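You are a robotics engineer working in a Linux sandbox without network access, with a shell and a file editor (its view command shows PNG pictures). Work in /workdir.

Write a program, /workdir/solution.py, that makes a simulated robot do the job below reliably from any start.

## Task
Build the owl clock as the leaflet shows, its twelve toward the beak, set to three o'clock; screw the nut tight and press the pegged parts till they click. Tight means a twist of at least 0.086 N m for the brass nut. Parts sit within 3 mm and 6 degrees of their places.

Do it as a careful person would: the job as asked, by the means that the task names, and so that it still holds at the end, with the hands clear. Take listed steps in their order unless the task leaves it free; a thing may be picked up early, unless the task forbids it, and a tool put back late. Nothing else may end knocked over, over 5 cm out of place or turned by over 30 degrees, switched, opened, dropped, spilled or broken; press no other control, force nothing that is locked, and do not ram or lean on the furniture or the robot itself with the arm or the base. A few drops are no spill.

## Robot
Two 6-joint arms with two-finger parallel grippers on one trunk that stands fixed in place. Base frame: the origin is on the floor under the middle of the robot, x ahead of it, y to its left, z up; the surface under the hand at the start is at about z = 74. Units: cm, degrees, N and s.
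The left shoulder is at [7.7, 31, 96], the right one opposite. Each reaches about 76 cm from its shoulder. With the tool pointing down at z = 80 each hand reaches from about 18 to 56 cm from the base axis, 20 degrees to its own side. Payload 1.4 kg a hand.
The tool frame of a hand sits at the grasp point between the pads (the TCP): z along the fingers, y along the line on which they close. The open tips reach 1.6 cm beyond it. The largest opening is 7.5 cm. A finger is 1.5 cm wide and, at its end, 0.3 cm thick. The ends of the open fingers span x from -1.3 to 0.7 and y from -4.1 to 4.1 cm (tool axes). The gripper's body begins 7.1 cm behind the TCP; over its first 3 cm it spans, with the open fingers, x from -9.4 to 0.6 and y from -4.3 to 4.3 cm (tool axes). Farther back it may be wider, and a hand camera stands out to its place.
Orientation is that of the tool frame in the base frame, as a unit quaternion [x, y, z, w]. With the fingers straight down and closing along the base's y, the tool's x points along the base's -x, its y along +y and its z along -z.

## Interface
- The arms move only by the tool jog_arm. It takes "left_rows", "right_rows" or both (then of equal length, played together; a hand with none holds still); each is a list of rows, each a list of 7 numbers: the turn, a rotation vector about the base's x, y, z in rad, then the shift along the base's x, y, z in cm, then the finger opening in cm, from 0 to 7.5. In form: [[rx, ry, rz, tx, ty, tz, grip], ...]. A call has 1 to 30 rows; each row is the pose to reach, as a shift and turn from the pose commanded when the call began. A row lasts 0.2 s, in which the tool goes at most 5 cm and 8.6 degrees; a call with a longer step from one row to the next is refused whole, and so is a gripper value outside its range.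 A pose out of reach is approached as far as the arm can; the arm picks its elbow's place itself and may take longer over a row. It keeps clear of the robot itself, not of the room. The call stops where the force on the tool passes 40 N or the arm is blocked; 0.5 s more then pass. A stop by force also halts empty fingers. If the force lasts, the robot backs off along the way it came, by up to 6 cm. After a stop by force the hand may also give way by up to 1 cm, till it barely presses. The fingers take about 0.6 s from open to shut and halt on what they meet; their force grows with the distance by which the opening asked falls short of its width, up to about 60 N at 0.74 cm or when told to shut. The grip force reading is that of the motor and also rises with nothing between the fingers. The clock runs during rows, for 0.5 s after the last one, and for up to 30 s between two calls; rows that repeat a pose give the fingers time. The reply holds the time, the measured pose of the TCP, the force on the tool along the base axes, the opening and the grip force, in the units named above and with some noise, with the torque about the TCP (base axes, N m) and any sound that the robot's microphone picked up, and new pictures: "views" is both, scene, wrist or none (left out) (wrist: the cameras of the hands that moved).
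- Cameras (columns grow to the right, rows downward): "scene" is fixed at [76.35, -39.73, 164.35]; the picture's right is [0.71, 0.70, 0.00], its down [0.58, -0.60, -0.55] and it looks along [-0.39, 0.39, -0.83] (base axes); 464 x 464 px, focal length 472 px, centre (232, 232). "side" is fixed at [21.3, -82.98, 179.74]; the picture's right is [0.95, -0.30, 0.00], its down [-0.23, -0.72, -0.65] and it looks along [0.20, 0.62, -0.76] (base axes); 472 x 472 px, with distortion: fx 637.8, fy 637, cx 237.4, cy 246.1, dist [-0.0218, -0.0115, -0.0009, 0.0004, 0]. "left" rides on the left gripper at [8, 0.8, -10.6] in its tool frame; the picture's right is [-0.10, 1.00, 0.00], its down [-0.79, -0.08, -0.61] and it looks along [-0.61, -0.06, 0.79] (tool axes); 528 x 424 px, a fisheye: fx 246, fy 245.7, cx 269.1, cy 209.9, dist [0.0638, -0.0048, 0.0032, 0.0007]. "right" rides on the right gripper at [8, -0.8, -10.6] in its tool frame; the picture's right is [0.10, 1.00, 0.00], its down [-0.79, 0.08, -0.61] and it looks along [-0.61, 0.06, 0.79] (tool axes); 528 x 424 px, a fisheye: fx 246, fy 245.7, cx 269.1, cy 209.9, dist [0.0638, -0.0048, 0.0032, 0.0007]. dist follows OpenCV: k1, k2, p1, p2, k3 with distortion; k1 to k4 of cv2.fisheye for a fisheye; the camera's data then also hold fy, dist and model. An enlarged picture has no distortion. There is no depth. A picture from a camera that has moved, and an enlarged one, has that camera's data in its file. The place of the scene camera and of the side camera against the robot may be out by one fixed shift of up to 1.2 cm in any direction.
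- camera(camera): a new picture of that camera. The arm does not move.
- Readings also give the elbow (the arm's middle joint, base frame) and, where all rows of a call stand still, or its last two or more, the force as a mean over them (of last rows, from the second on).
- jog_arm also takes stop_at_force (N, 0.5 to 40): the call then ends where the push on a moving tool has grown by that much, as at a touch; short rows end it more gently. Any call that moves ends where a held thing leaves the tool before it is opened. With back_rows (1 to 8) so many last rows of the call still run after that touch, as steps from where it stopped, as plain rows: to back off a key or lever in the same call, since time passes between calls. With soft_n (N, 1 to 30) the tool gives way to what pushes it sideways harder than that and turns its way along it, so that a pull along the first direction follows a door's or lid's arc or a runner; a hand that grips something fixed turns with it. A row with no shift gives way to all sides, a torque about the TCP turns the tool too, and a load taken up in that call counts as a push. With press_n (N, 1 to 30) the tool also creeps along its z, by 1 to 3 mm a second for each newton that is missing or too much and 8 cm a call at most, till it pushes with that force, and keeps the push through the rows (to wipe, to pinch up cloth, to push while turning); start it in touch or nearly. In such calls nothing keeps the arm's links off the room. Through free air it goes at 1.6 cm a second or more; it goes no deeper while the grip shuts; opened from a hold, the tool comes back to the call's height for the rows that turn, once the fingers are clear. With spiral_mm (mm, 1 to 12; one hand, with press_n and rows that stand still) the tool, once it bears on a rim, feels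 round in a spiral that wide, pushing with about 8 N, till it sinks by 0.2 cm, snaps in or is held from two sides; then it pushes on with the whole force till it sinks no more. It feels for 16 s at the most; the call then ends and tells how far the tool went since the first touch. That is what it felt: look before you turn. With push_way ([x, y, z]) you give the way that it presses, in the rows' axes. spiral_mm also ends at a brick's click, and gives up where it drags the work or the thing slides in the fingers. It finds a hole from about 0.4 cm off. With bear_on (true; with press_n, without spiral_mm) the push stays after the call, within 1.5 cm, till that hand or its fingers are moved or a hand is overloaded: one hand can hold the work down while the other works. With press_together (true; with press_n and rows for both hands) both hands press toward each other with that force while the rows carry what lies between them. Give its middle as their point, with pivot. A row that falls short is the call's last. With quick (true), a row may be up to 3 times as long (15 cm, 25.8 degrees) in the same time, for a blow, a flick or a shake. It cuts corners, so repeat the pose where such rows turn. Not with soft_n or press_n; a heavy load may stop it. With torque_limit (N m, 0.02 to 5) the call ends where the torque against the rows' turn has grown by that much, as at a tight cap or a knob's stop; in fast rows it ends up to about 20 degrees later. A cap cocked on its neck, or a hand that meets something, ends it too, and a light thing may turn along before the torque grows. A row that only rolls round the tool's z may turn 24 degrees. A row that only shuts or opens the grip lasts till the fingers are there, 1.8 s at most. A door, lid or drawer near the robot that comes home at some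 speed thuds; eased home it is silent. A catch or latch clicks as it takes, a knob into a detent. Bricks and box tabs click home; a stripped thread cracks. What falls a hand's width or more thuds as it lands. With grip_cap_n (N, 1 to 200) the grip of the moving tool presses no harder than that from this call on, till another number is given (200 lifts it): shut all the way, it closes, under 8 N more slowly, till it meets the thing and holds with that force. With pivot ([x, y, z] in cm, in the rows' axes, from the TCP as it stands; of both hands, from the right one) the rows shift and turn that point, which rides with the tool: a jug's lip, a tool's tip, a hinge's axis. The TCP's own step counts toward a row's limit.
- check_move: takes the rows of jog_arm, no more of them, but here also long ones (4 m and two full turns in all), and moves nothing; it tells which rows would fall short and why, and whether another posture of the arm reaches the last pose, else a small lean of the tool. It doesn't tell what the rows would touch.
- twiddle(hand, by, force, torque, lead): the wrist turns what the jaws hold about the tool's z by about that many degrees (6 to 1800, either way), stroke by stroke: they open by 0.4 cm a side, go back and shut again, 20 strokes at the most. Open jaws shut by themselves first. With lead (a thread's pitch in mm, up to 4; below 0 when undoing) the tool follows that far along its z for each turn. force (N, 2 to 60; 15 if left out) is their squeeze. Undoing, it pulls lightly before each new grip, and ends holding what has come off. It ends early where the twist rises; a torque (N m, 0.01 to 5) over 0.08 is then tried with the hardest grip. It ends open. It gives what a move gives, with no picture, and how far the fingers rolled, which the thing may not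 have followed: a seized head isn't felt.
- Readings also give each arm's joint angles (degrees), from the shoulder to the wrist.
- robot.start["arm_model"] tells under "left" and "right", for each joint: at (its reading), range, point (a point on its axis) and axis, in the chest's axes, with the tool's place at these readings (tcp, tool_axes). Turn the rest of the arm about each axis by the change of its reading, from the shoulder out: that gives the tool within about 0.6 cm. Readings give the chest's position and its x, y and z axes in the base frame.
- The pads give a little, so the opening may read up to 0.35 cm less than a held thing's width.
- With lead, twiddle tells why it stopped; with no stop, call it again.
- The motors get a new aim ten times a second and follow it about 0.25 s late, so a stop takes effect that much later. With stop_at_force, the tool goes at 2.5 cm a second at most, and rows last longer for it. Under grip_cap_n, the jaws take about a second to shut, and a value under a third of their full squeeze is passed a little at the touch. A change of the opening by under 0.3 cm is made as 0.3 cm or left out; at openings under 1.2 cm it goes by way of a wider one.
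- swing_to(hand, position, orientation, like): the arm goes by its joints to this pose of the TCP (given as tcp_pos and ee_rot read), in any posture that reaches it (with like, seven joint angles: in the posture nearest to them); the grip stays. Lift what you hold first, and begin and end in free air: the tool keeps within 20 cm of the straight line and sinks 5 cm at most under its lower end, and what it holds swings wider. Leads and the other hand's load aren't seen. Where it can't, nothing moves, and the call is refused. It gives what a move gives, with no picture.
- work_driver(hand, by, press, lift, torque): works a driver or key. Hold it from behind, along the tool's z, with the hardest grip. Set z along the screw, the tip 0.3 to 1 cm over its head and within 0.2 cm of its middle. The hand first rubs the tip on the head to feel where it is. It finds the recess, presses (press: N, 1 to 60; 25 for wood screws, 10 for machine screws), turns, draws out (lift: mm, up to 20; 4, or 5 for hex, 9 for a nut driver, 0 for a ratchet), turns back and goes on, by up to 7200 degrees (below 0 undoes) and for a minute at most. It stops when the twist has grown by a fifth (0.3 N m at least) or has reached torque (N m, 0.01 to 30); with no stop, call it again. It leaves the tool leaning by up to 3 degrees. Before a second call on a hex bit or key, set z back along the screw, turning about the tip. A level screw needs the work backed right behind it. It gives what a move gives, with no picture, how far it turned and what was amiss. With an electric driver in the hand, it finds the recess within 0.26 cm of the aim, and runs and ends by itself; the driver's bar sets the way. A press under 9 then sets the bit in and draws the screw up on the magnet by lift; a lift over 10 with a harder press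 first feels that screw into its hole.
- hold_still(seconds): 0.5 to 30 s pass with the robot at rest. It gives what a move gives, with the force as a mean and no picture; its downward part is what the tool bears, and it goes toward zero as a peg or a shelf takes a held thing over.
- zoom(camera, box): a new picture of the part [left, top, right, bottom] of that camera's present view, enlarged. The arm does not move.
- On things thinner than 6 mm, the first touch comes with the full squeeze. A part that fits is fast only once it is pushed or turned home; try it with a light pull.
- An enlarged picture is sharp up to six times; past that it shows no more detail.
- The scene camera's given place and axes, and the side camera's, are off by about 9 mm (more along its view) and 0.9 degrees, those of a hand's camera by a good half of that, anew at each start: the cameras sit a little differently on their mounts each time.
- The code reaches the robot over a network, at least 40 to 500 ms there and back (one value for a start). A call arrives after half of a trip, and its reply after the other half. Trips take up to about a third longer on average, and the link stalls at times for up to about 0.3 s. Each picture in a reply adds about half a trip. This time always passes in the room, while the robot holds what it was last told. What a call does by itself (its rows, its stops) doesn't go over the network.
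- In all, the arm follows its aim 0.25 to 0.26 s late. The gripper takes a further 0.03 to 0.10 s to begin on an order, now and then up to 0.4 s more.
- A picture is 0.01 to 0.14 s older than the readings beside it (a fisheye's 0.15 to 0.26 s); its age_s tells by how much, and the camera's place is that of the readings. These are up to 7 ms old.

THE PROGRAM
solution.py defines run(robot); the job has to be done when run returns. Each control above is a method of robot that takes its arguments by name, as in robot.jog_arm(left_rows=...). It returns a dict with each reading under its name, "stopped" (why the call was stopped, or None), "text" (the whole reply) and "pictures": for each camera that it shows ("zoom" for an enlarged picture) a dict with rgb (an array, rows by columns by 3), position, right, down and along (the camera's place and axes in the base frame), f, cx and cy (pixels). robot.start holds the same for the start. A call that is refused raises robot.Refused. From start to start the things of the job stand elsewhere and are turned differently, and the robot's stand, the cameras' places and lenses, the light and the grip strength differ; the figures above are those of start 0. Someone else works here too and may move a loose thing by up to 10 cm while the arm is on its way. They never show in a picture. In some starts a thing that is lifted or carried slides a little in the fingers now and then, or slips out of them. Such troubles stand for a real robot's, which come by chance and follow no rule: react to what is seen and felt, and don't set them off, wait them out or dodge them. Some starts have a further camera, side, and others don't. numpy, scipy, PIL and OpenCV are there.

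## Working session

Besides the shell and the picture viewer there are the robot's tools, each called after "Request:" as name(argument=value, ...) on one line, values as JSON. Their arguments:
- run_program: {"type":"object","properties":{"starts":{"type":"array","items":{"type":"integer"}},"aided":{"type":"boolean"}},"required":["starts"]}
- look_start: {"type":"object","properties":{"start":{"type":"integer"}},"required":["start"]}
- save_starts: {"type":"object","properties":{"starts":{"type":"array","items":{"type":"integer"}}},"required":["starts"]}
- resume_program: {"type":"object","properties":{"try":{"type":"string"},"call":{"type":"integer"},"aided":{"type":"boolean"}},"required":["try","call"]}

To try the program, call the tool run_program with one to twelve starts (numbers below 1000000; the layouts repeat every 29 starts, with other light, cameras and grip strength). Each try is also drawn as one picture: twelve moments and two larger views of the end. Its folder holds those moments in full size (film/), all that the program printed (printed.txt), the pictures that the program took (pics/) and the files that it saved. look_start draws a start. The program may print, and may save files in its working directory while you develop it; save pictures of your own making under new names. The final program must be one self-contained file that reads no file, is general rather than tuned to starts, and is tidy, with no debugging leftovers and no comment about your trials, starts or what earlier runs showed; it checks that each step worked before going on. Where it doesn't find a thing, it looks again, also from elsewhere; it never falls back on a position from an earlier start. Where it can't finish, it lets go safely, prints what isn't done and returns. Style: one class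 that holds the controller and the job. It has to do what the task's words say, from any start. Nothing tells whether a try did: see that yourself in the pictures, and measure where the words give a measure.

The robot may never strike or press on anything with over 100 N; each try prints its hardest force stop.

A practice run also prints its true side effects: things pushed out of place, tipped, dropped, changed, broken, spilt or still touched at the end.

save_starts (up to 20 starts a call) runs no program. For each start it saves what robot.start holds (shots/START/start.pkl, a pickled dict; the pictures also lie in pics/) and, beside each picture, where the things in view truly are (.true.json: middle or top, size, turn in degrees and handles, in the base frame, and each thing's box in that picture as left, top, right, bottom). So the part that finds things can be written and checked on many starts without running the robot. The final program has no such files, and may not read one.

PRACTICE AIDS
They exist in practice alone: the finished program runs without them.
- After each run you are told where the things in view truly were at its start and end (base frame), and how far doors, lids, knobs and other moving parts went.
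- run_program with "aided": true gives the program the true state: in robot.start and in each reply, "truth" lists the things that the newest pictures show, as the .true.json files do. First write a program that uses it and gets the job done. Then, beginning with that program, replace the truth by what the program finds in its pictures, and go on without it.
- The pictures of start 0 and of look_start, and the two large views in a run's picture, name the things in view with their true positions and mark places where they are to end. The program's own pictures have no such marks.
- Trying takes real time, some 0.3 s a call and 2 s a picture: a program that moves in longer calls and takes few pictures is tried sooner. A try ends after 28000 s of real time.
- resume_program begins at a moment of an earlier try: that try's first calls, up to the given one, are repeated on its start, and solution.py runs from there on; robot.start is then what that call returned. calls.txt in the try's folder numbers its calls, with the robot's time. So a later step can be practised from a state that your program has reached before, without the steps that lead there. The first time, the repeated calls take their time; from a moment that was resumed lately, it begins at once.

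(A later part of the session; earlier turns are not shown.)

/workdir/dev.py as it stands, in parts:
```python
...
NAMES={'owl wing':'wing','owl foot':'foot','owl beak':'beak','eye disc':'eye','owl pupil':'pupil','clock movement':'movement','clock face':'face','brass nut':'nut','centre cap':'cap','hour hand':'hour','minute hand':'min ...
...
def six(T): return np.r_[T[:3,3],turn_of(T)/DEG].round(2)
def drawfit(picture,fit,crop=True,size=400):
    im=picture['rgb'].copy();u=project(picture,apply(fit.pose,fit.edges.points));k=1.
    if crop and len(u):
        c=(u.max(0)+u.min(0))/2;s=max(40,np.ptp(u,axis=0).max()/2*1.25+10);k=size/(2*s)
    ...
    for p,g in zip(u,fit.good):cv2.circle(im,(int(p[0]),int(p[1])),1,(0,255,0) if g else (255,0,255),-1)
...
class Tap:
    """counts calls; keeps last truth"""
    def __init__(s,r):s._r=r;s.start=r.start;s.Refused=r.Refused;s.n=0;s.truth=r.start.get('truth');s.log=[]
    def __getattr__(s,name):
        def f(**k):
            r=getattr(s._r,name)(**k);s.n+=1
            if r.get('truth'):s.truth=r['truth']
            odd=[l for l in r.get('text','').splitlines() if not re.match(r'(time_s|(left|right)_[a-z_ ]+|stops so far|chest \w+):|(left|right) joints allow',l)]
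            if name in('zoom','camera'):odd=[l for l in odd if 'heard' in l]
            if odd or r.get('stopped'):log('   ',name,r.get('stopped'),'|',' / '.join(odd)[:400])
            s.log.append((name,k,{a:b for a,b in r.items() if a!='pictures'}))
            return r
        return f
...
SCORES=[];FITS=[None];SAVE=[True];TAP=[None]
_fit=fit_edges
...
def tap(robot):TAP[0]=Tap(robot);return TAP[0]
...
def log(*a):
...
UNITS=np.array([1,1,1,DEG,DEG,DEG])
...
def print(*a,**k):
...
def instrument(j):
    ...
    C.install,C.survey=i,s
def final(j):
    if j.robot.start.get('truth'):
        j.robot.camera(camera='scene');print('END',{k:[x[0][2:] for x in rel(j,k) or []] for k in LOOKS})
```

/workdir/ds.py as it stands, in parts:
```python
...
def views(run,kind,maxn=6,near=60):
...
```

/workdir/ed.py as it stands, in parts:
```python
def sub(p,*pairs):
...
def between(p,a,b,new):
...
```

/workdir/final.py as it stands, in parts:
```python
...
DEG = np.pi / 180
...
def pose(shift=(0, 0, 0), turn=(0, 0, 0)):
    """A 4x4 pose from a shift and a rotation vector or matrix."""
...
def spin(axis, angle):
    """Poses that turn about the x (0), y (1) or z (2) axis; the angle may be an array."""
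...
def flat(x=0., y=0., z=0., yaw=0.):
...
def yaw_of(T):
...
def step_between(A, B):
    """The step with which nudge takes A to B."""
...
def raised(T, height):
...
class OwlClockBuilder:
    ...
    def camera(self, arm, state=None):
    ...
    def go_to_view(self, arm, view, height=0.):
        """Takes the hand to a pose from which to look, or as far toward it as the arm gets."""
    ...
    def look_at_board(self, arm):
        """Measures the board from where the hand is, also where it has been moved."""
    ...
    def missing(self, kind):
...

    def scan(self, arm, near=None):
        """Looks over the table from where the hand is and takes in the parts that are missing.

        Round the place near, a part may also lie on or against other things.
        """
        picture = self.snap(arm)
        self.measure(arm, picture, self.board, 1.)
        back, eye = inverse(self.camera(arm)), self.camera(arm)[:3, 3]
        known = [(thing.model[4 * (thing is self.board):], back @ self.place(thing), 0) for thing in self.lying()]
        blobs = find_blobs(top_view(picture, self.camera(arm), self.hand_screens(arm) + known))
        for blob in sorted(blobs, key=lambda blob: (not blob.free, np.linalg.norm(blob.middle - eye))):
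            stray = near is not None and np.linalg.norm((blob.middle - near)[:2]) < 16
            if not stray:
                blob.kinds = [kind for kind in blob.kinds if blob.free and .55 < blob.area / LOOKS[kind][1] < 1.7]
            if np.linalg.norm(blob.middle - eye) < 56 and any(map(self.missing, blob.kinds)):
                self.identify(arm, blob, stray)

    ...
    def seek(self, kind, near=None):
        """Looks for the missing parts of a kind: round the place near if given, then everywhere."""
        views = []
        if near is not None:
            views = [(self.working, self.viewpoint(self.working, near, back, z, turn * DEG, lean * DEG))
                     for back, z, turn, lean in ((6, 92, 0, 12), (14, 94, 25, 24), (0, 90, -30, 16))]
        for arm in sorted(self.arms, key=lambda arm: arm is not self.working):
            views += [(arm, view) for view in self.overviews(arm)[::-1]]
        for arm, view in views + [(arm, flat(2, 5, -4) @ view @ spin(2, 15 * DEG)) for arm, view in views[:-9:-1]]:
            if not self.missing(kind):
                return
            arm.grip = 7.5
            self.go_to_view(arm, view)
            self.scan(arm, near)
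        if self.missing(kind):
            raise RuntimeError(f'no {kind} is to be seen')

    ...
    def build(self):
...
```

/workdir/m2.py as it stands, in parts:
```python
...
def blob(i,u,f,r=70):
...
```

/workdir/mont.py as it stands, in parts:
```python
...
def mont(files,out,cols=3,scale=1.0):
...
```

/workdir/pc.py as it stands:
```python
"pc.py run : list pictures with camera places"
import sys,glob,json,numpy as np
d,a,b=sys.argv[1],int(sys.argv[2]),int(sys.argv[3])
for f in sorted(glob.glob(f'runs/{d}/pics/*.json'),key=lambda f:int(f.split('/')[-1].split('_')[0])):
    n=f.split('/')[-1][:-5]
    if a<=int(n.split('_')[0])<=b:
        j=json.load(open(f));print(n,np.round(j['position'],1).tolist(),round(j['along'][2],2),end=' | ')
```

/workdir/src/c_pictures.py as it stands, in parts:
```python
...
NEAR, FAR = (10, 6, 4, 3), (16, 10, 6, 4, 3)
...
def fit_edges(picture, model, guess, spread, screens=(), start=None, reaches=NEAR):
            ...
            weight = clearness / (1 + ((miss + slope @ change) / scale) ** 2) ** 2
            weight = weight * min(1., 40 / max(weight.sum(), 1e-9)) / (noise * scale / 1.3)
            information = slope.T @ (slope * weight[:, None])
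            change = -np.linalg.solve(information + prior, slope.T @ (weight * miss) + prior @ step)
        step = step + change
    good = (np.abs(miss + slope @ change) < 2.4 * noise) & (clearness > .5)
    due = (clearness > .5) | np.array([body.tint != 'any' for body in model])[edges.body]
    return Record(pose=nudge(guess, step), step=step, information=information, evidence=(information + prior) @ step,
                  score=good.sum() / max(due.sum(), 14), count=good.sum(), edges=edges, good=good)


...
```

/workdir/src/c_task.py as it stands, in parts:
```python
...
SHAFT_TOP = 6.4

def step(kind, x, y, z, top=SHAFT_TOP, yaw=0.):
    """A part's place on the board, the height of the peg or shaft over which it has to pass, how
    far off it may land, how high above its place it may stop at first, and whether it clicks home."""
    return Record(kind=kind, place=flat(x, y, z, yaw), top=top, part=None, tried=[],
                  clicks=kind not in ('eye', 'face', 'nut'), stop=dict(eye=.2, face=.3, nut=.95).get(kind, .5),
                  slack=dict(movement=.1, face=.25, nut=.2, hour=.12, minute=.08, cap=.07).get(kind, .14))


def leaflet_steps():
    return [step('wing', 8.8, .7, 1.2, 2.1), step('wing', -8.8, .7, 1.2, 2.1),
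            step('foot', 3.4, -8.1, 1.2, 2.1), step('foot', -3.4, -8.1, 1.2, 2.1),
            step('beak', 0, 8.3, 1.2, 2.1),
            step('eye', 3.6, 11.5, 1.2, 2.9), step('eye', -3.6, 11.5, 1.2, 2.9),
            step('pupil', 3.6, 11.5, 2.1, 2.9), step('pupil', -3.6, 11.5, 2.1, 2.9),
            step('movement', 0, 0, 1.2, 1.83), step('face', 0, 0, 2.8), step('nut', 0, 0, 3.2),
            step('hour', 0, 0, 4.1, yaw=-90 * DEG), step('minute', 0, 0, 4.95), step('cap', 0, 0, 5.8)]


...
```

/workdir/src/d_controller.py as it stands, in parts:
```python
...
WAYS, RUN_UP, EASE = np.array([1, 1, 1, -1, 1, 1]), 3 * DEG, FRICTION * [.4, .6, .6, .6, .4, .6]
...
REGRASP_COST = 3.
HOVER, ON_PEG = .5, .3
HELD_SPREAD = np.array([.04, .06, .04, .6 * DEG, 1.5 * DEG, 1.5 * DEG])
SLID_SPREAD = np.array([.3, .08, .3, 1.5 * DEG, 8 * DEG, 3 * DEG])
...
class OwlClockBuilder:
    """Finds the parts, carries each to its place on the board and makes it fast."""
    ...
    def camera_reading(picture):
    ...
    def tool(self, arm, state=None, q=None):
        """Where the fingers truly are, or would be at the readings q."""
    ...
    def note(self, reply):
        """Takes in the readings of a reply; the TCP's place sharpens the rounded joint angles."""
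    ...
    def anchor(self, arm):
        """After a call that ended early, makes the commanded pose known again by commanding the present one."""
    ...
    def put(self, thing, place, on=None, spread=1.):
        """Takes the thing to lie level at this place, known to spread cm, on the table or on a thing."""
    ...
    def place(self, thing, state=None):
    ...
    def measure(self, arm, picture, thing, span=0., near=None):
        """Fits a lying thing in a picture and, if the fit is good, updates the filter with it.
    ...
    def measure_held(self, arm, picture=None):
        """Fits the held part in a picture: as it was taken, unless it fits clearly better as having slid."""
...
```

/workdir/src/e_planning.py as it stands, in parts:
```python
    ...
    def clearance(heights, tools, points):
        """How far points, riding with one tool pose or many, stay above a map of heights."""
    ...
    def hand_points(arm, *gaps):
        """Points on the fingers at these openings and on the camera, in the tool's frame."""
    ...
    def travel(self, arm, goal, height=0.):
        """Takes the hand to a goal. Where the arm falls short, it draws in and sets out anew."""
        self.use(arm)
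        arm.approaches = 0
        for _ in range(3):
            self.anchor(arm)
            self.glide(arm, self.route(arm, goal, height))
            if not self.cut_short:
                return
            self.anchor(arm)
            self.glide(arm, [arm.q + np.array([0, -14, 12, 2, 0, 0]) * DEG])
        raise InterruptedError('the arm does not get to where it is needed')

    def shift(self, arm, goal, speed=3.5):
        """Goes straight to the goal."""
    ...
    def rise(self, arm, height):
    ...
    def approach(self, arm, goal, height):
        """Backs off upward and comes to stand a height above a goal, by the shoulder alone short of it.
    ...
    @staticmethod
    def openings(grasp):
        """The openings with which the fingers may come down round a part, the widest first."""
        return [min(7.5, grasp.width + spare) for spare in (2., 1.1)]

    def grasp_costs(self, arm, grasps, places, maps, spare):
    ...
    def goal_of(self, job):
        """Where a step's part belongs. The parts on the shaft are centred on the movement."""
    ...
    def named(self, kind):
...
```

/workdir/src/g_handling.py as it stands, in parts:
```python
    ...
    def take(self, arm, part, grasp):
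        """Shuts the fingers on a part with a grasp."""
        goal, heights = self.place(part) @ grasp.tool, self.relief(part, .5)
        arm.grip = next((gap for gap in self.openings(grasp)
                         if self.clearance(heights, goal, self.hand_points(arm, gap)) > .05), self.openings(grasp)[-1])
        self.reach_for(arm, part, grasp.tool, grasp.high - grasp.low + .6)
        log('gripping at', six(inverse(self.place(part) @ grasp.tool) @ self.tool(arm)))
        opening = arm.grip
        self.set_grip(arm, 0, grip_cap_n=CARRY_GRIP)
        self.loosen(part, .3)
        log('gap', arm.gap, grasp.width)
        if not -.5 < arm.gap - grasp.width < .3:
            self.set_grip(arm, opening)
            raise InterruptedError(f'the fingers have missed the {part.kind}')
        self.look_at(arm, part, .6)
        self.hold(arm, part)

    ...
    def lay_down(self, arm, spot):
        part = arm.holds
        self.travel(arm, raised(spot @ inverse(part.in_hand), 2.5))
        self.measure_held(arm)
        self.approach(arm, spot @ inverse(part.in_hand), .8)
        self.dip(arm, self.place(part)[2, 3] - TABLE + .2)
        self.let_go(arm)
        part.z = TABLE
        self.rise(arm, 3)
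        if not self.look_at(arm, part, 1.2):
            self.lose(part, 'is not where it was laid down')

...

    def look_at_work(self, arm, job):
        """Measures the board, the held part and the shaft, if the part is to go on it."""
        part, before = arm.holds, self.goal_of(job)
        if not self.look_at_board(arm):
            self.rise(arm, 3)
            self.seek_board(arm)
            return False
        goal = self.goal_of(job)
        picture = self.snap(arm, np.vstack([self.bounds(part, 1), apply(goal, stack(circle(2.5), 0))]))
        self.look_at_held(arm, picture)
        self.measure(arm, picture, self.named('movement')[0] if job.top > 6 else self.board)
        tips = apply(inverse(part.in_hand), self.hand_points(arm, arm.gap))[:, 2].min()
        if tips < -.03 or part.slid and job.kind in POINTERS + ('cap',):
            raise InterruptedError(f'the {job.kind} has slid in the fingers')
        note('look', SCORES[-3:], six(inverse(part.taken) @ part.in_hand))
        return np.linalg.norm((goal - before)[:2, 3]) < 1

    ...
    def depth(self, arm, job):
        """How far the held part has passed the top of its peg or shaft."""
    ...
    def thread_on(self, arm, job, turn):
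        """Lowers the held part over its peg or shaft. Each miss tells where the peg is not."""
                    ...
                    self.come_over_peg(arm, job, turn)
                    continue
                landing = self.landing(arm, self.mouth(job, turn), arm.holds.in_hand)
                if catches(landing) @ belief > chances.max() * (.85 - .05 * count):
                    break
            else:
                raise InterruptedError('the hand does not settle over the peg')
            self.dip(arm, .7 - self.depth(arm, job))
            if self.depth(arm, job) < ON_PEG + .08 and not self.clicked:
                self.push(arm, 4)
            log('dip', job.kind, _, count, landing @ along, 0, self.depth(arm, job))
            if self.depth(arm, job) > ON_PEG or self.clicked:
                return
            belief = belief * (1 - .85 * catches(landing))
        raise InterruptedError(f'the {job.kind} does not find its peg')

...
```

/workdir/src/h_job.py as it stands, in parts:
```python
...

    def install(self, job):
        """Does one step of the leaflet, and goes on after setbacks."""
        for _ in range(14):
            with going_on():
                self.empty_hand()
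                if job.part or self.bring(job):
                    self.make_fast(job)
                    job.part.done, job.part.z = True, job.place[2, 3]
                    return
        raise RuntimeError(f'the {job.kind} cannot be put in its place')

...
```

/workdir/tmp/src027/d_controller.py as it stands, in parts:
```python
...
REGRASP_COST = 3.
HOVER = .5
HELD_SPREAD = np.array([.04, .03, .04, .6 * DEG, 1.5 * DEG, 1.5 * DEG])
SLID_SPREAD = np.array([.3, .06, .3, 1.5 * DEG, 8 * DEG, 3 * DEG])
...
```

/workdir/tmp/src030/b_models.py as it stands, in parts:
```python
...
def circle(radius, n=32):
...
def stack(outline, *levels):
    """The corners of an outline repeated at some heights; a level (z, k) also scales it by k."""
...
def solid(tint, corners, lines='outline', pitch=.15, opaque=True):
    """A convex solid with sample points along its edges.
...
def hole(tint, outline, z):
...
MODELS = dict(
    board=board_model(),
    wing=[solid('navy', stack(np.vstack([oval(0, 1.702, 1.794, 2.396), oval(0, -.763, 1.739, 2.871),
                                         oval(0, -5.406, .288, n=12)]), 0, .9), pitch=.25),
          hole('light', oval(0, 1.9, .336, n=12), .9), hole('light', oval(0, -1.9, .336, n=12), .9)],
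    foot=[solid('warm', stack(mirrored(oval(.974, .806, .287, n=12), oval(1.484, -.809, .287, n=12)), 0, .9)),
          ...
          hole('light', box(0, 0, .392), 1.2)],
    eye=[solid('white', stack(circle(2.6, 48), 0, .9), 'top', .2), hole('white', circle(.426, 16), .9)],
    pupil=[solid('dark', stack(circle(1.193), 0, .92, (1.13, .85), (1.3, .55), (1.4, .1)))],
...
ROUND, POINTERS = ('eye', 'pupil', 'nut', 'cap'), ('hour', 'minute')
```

View /workdir/tmp/m.png

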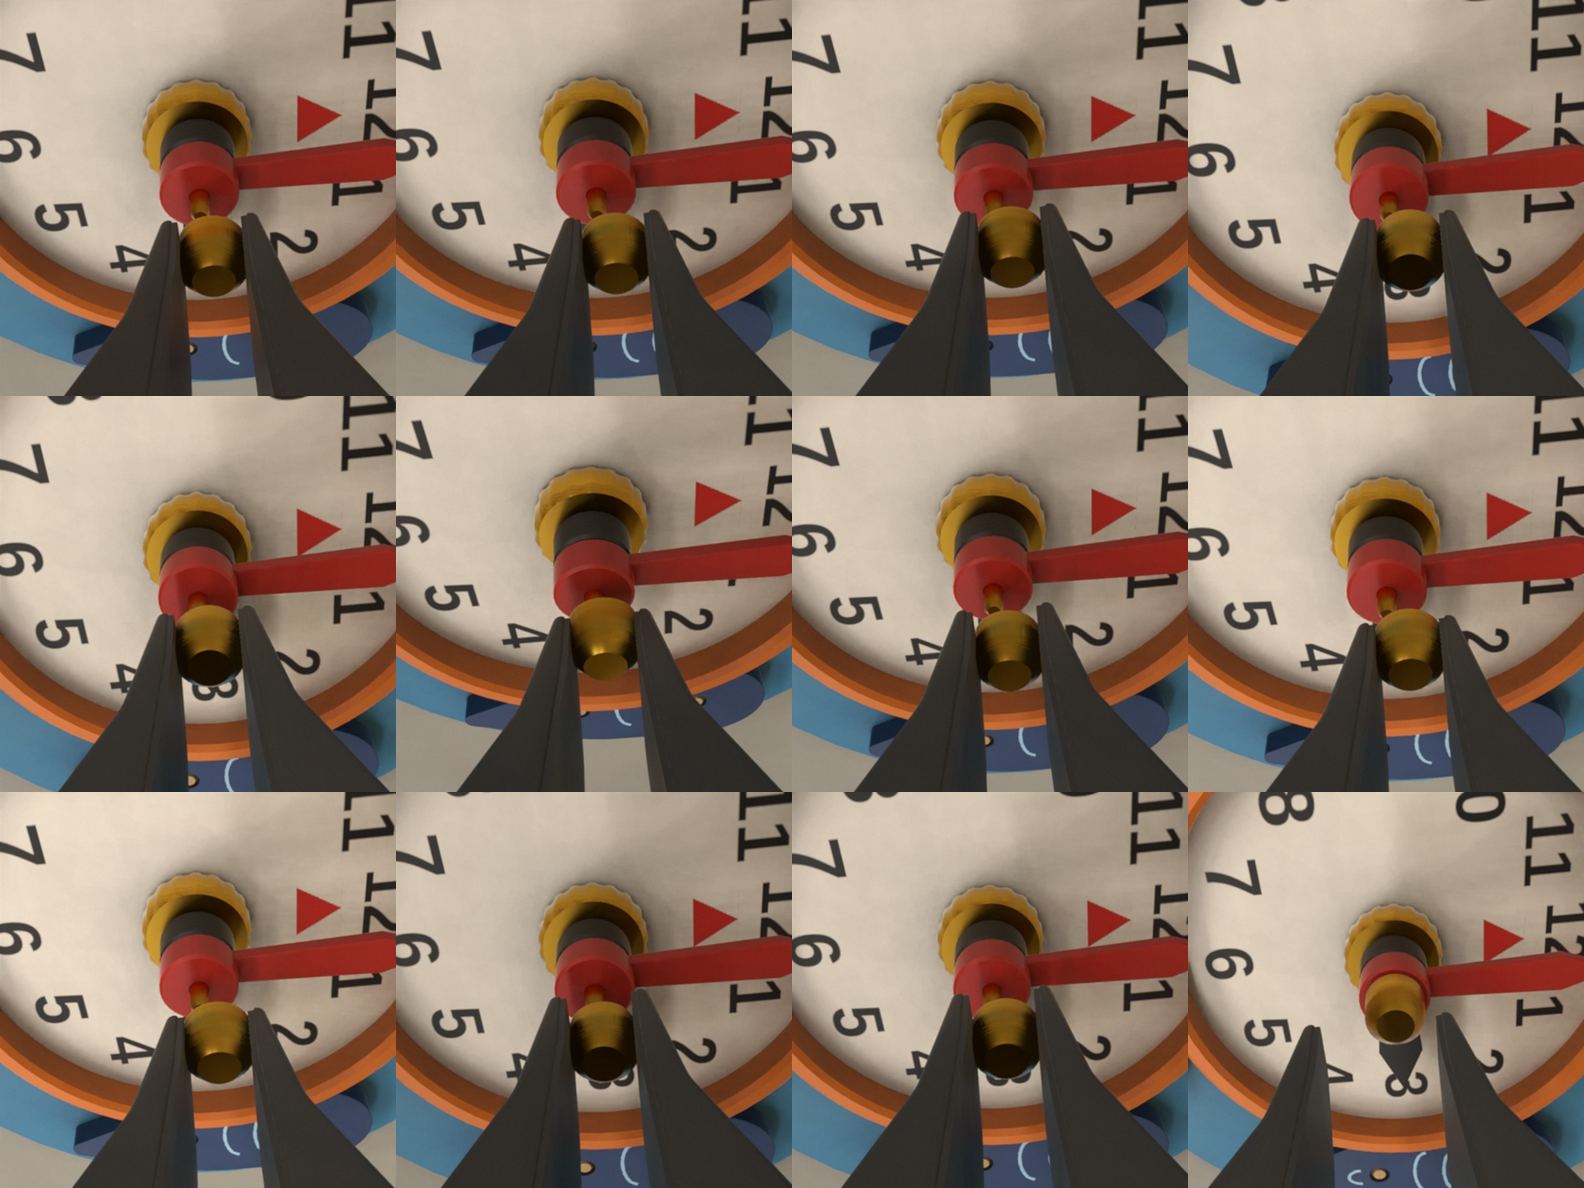

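```bash
cd /workdir && cp -r src tmp/src031
python - <<'E'
from ed import *
sub('src/e_planning.py',
("""            self.anchor(arm)
        side = (WAYS < 0)""","""            self.anchor(arm)
        if np.linalg.norm(step_between(self.tool(arm), goal)[3:5]) > 3.5 * DEG:
            log('re-aim', step_between(self.tool(arm), goal) / UNITS)
            self.rise(arm, 1.5)
            self.shift(arm, raised(goal, height + 2))
        side = (WAYS < 0)"""),
("""    def openings(grasp):
        \"\"\"The openings with which the fingers may come down round a part, the widest first.\"\"\"
        return [min(7.5, grasp.width + spare) for spare in (2., 1.1)]
""","""    def openings(part, grasp):
        \"\"\"The openings with which the fingers may come down round a part, the widest first.\"\"\"
        spares = (6.5, 5., 3.5, 2., 1.1) if part.kind == 'movement' else (2., 1.1)
        return [min(7.5, grasp.width + spare) for spare in spares]
"""))
sub('src/g_handling.py',
("""        arm.grip = next((gap for gap in self.openings(grasp)
                         if self.clearance(heights, goal, self.hand_points(arm, gap)) > .05), self.openings(grasp)[-1])
""","""        *wide, narrow = self.openings(part, grasp)
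        arm.grip = next((gap for gap in wide if self.clearance(heights, goal, self.hand_points(arm, gap)) > .05), narrow)
"""),
("""        \"\"\"Measures the board, the held part and the shaft, if the part is to go on it.\"\"\"""",
 """        \"\"\"Measures the board, the held part and, if it is to go on the shaft, what shows of that.\"\"\""""),
("""        self.measure(arm, picture, self.named('movement')[0] if job.top > 6 else self.board)
""","""        for thing in self.shaft_marks() if job.top > 6 else [self.board]:
            self.measure(arm, picture, thing)
            note('mark', thing.kind, SCORES[-1], FITS[0].step / UNITS, self.state[thing.slots], (self.goal_of(job) - goal)[:3, 3])
"""),
("""    def look_at_work(self, arm, job):""","""    def shaft_marks(self):
        \"\"\"The things that show where the shaft is: the movement, and the hands that sit on it.\"\"\"
        return [thing for kind in ('movement', *POINTERS) for thing in self.named(kind) if thing.done]

    def look_at_work(self, arm, job):"""),
("if self.depth(arm, job) < ON_PEG + .08 and","if self.depth(arm, job) < job.sunk + .08 and"),
("if self.depth(arm, job) > ON_PEG or","if self.depth(arm, job) > job.sunk or"),
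("""        self.measure_held(arm)
        return self.depth(arm, job) > (ON_PEG if job.clicks else job.top - job.place[2, 3] - job.stop - .45)
""","""        self.measure_held(arm)
        self.look_at_board(arm)
        aside = np.linalg.norm((self.place(arm.holds) - self.goal_of(job))[:2, 3])
        least = job.sunk if job.clicks else job.top - job.place[2, 3] - job.stop - .45
        log('on peg?', job.kind, SCORES[-1], aside, self.depth(arm, job), least)
        return aside < .7 and self.depth(arm, job) > least
"""))
sub('src/d_controller.py',("HOVER, ON_PEG = .5, .3\n","HOVER = .5\n"))
between('src/c_task.py',"def step(kind","def leaflet_steps",'''def step(kind, x, y, z, top=SHAFT_TOP, yaw=0.):
    """One step of the leaflet: a part's place on the board and the top of the peg or shaft that it goes over.

    slack is how far off it may land, sunk how far past the top it is surely on, and stop how high
    above its place it may stand before it is pressed or let go.
    """
    return Record(kind=kind, place=flat(x, y, z, yaw), top=top, part=None, tried=[],
                  clicks=kind not in ('eye', 'face', 'nut'), sunk=.23 if kind == 'cap' else .3,
                  slack=dict(movement=.1, face=.25, nut=.2, hour=.12, minute=.08, cap=.07).get(kind, .14),
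                  stop=dict(eye=.2, face=.3, nut=.95).get(kind, .5))


''')
sub('src/h_job.py',("""                    job.part.done, job.part.z = True, job.place[2, 3]
                    return
""","""                    return self.tick_off(job)
"""),
("""    def install(self, job):""","""    def tick_off(self, job):
        \"\"\"Marks a step as done. A clock hand is from now on taken to be centred on the shaft.\"\"\"
        part = job.part
        part.done, part.z = True, job.place[2, 3]
        if job.kind in POINTERS:
            seat = flat(*self.goal_of(job)[:3, 3], yaw_of(self.place(part)))
            self.put(part, seat, self.named('movement')[0], .008)
            self.spread[part.slots[2:4], part.slots[2:4]] += [(2 * DEG) ** 2, .04 ** 2]

    def install(self, job):"""))
sub('src/c_pictures.py',("max(due.sum(), 14)","max(due.sum(), .6 * len(due), 14)"))
sub('src/b_models.py',("    eye=[solid('white', stack(circle(2.6, 48), 0, .9), 'top', .2), hole('white', circle(.426, 16), .9)],",
"""    eye=[solid('any', stack(circle(2.6, 48), (0, .98), .06, .84, (.9, .98)), pitch=.4),
         hole('any', circle(2.57, 48), .9), hole('white', circle(.426, 16), .9)],"""))
E
grep -n ON_PEG src/*; python build.py
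cat > t15.py <<'E'
"free fit of a model in saved run pictures"
from dev import *
import dev,json,sys
from mont import mont
def load(f):
    p=json.load(open(f+'.json'));p['rgb']=np.array(Image.open(f+'.png').convert('RGB'));p['smooth']=cv2.GaussianBlur(p['rgb'].astype('f4'),(0,0),.7);return p
OLD=[solid('white', stack(circle(2.6, 48), 0, .9), 'top', .2), hole('white', circle(.426, 16), .9)]
if __name__=='__main__':
  ims=[]
  # picture, pixel of the hole, width in px
  for n,u,v,w in (('339',200,288,260),('348',202,293,256),('353',202,243,262),('375',199,240,130),('377',186,276,143),('380',202,254,240)):
    p=load(f'runs/031_start30/pics/{n}_zoom');u,v,w=u/.75,v/.75,w/.75;cam=OwlClockBuilder.camera_reading(p)
    ray=np.array([(u-p['cx'])/p['f'],(v-p['cy'])/p['f'],1]);c=ray*5.2*p['f']/w
    best=None
    for tx in (-25,-12,0,12,25):
      for ty in (-25,-12,0,12,25):
        G=pose(c,cam[:3,:3].T@pose(turn=(tx*DEG,ty*DEG,0))[:3,:3])@flat(z=-.9)
        f=dev._fit(p,MODELS['eye'],G,np.diag([.6,.6,.6,.15,.15,.001])**2,(),None,FAR)
        if best is None or f.count>best.count:best=f
    old=dev._fit(p,OLD,best.pose,np.diag([.3,.3,.05,.02,.02,.001])**2)
    print(n,round(best.score,2),best.count,len(best.good),six(cam@best.pose),'old',round(old.score,2),old.step/UNITS)
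    ims.append(Image.fromarray(drawfit(p,best,size=500)))
  mont(ims,'tmp/m.png',3)
E
python t15.py
```

```text
unused globals []
lines 2046 long [(1551, 121)]
339 0.81 113 232 [62.46  8.68 77.55 -0.31 -1.1   0.  ] old 0.62 [-0.128  0.113  0.038 -0.098 -0.179  0.   ]
348 0.78 108 232 [62.46  8.63 77.58  8.45  9.88 -0.89] old 0.61 [ 0.026 -0.04  -0.007  0.016  0.062 -0.   ]
353 0.74 126 232 [62.47  9.36 75.77 -0.23 -6.23 -0.02] old 0.55 [ 0.071 -0.086 -0.046  0.245  0.376  0.   ]
375 0.91 188 232 [ 62.27   8.59  75.28 -15.37  22.02   1.07] old 0.89 [ 0.047 -0.025 -0.059  0.645  0.008  0.   ]
377 0.86 171 232 [ 62.39   9.37  75.2  -14.56  20.98  -1.45] old 0.78 [ 0.013 -0.002 -0.044 -0.205 -0.716 -0.   ]
380 0.95 148 232 [ 62.19   9.06  75.2  -14.71  20.68  -3.03] old 0.71 [ 0.013  0.003 -0.038 -0.198 -0.755  0.   ]
```

View /workdir/tmp/m.png

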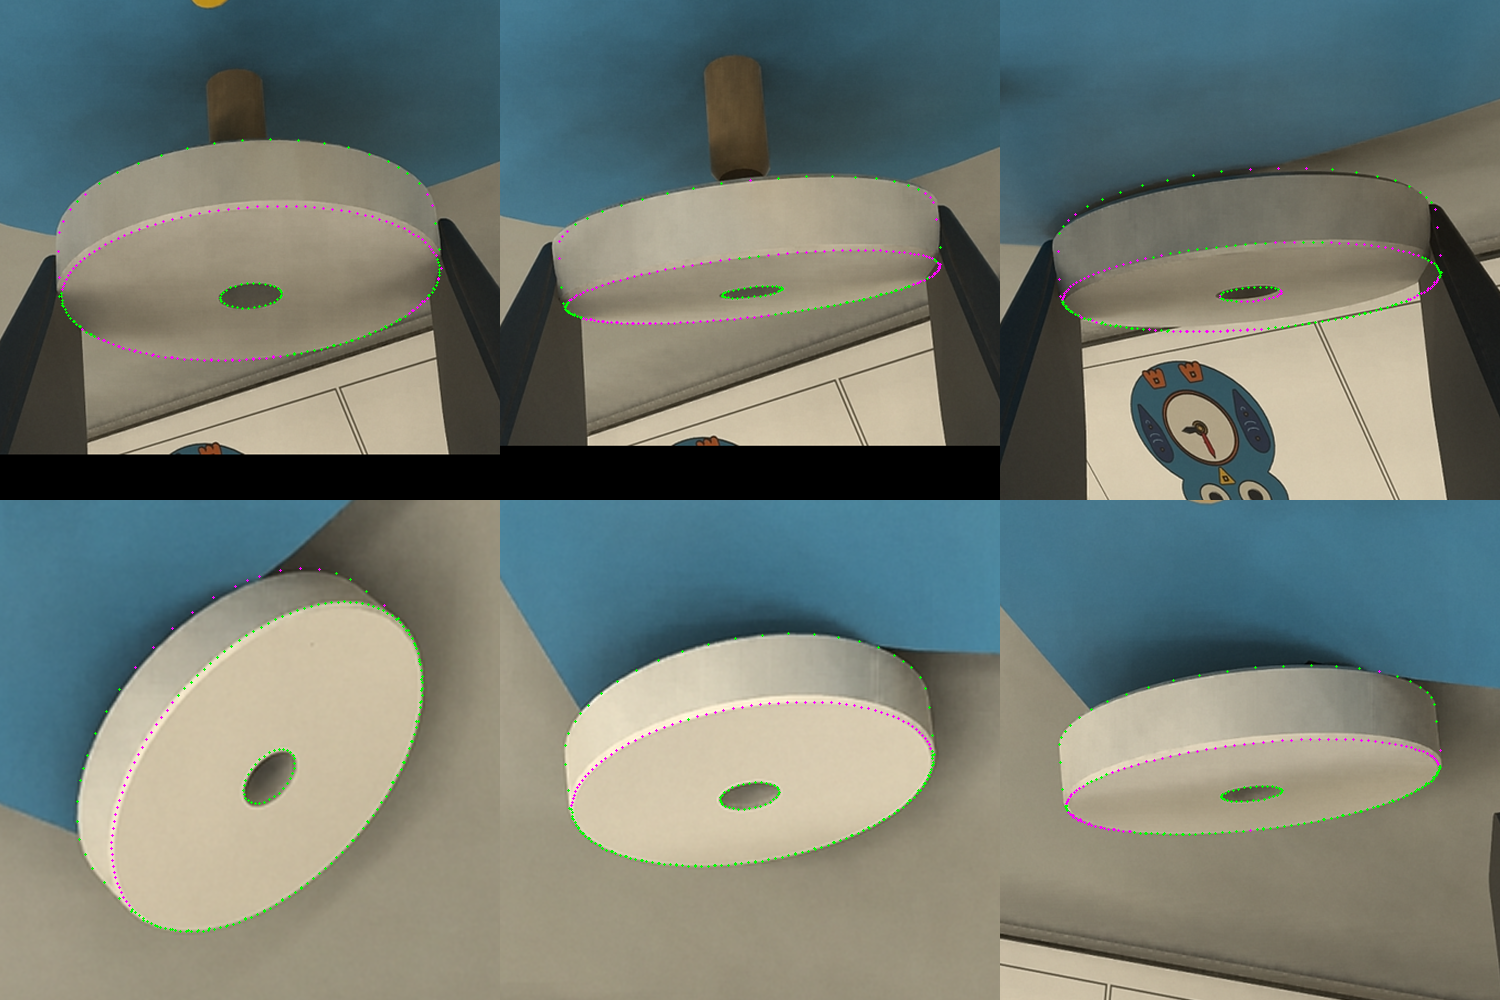

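```bash
cd /workdir && python - <<'E'
from ed import *
sub('src/g_handling.py',("""        arm.grip = next((gap for gap in wide if self.clearance(heights, goal, self.hand_points(arm, gap)) > .05), narrow)
""","""        free = (gap for gap in wide if self.clearance(heights, goal, self.hand_points(arm, gap)) > .05)
        arm.grip = next(free, narrow)
"""))
sub('src/f_finding.py',("    def scan(self, arm, near=None):","    def scan(self, arm, near=None, radius=16):"),
("Round the place near, a part","Within a radius of the place near, a part"),
("np.linalg.norm((blob.middle - near)[:2]) < 16","np.linalg.norm((blob.middle - near)[:2]) < radius"),
("""        for arm, view in views + [(arm, flat(2, 5, -4) @ view @ spin(2, 15 * DEG)) for arm, view in views[:-9:-1]]:
            if not self.missing(kind):
                return
            arm.grip = 7.5
            self.go_to_view(arm, view)
            self.scan(arm, near)
""","""        looks = [(arm, view, near, 16) for arm, view in views]
        looks += [(arm, flat(2, 5, -4) @ view @ spin(2, 15 * DEG), self.place(self.board)[:3, 3], 60)
                  for arm, view in views[:-9:-1]]
        for arm, view, middle, radius in looks:
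            if not self.missing(kind):
                return
            arm.grip = 7.5
            self.go_to_view(arm, view)
            self.scan(arm, middle, radius)
"""))
sub('dev.py',("""        def f(**k):
            r=getattr""","""        def f(**k):
            if name=='jog_arm' and s.drop:
                s.drop[0]-=1
                if s.drop[0]==0:
                    rows=k.get('left_rows') or k['right_rows'];i=int(s.drop[1]*(len(rows)-1));rows+=[list(rows[-1]) for _ in range(min(30-len(rows),max(0,i+8-len(rows))))]
                    for row in rows[i:i+4]:row[6]=min(7.5,s.drop[2]+1.5)
                    log('DROP at row',i,'of',len(rows));s.drop=None
            r=getattr"""),("s.log=[]\n","s.log=[];s.drop=None\n"),
("def final(j):","""def truths(j,kind):
    j.robot.camera(camera='scene');return [(t['centre'],t['yaw'],t['tilt']) for t in j.robot.truth or [] if NAMES[t['name']]==kind]
def dropping(j,seed,which=range(15)):
    "lets each part fall once on its way to its peg; goes on with the next step where one is given up"
    C=OwlClockBuilder;thread_on,install,seek=C.thread_on,C.install,C.seek;rng=np.random.default_rng(seed);todo=set(which)
    def t(j,arm,job,turn):
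        n=next(k for k,x in enumerate(j.steps) if x is job)
        if n in todo:todo.discard(n);j.robot.drop=[1 if rng.random()<.75 else 2,rng.uniform(.2,1),arm.holds.width]
        thread_on(j,arm,job,turn)
    def s(j,kind,near=None):
        if near is not None and j.missing(kind):log('TRUTH',kind,truths(j,kind),'near',near)
        seek(j,kind,near)
    def i(j,job):
        try:install(j,job)
        except RuntimeError as e:
            print('GAVE UP',job.kind,e,truths(j,job.kind))
            if job.top>6 or job.kind=='movement':raise
    C.thread_on,C.install,C.seek=t,i,s
def final(j):"""))
open('devdrop.py','w').write("""import sys
sys.path.insert(0,'/workdir')
from dev import *
def run(robot):
    j=OwlClockBuilder(tap(robot));instrument(j);dropping(j,int(abs(robot.start['truth'][0]['centre'][0])*1000));j.build();final(j)
""")
E
python build.py; cp final.py tmp/final_032.py; python - <<'E'
import pickle,json,glob
print(json.load(open(glob.glob('/workdir/shots/0/pics/*scene*.true.json')[0]))[:1] if glob.glob('/workdir/shots/0/pics/*scene*.true.json') else glob.glob('/workdir/shots/0/*'))
E
cp devdrop.py solution.py
```

```text
unused globals []
lines 2050 long []Traceback (most recent call last):
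  File "<stdin>", line 2, in <module>
KeyError: slice(None, 1, None)
```

```bash
cd /workdir && python - <<'E'
import json,glob
d=json.load(open(glob.glob('/workdir/shots/0/pics/*scene*.true.json')[0]));print(list(d),str(d)[:500])
E
cat solution.py
```

```text
['time_s', 'things'] {'time_s': 0.0, 'things': [{'name': 'owl board', 'centre': [42.3, 11.5, 75.4], 'size': [23.6, 28.9, 2.9], 'yaw': -82.0, 'tilt': 0, 'foot_top_z': [74.0, 76.9], 'box': [225, 180, 364, 291]}, {'name': 'clock face', 'centre': [35.6, 58.2, 74.7], 'size': [12.3, 12.3, 1.4], 'yaw': -36.0, 'tilt': 0, 'foot_top_z': [74.0, 75.4], 'box': [357, 94, 404, 128]}, {'name': 'eye disc', 'centre': [43.1, -7.9, 74.4], 'size': [5.2, 4.9, 0.9], 'yaw': 108.0, 'tilt': 0, 'foot_top_z': [74.0, 74.9], 'box': [218, 276, 24
import sys
sys.path.insert(0,'/workdir')
from dev import *
def run(robot):
    j=OwlClockBuilder(tap(robot));instrument(j);dropping(j,int(abs(robot.start['truth'][0]['centre'][0])*1000));j.build();final(j)
```

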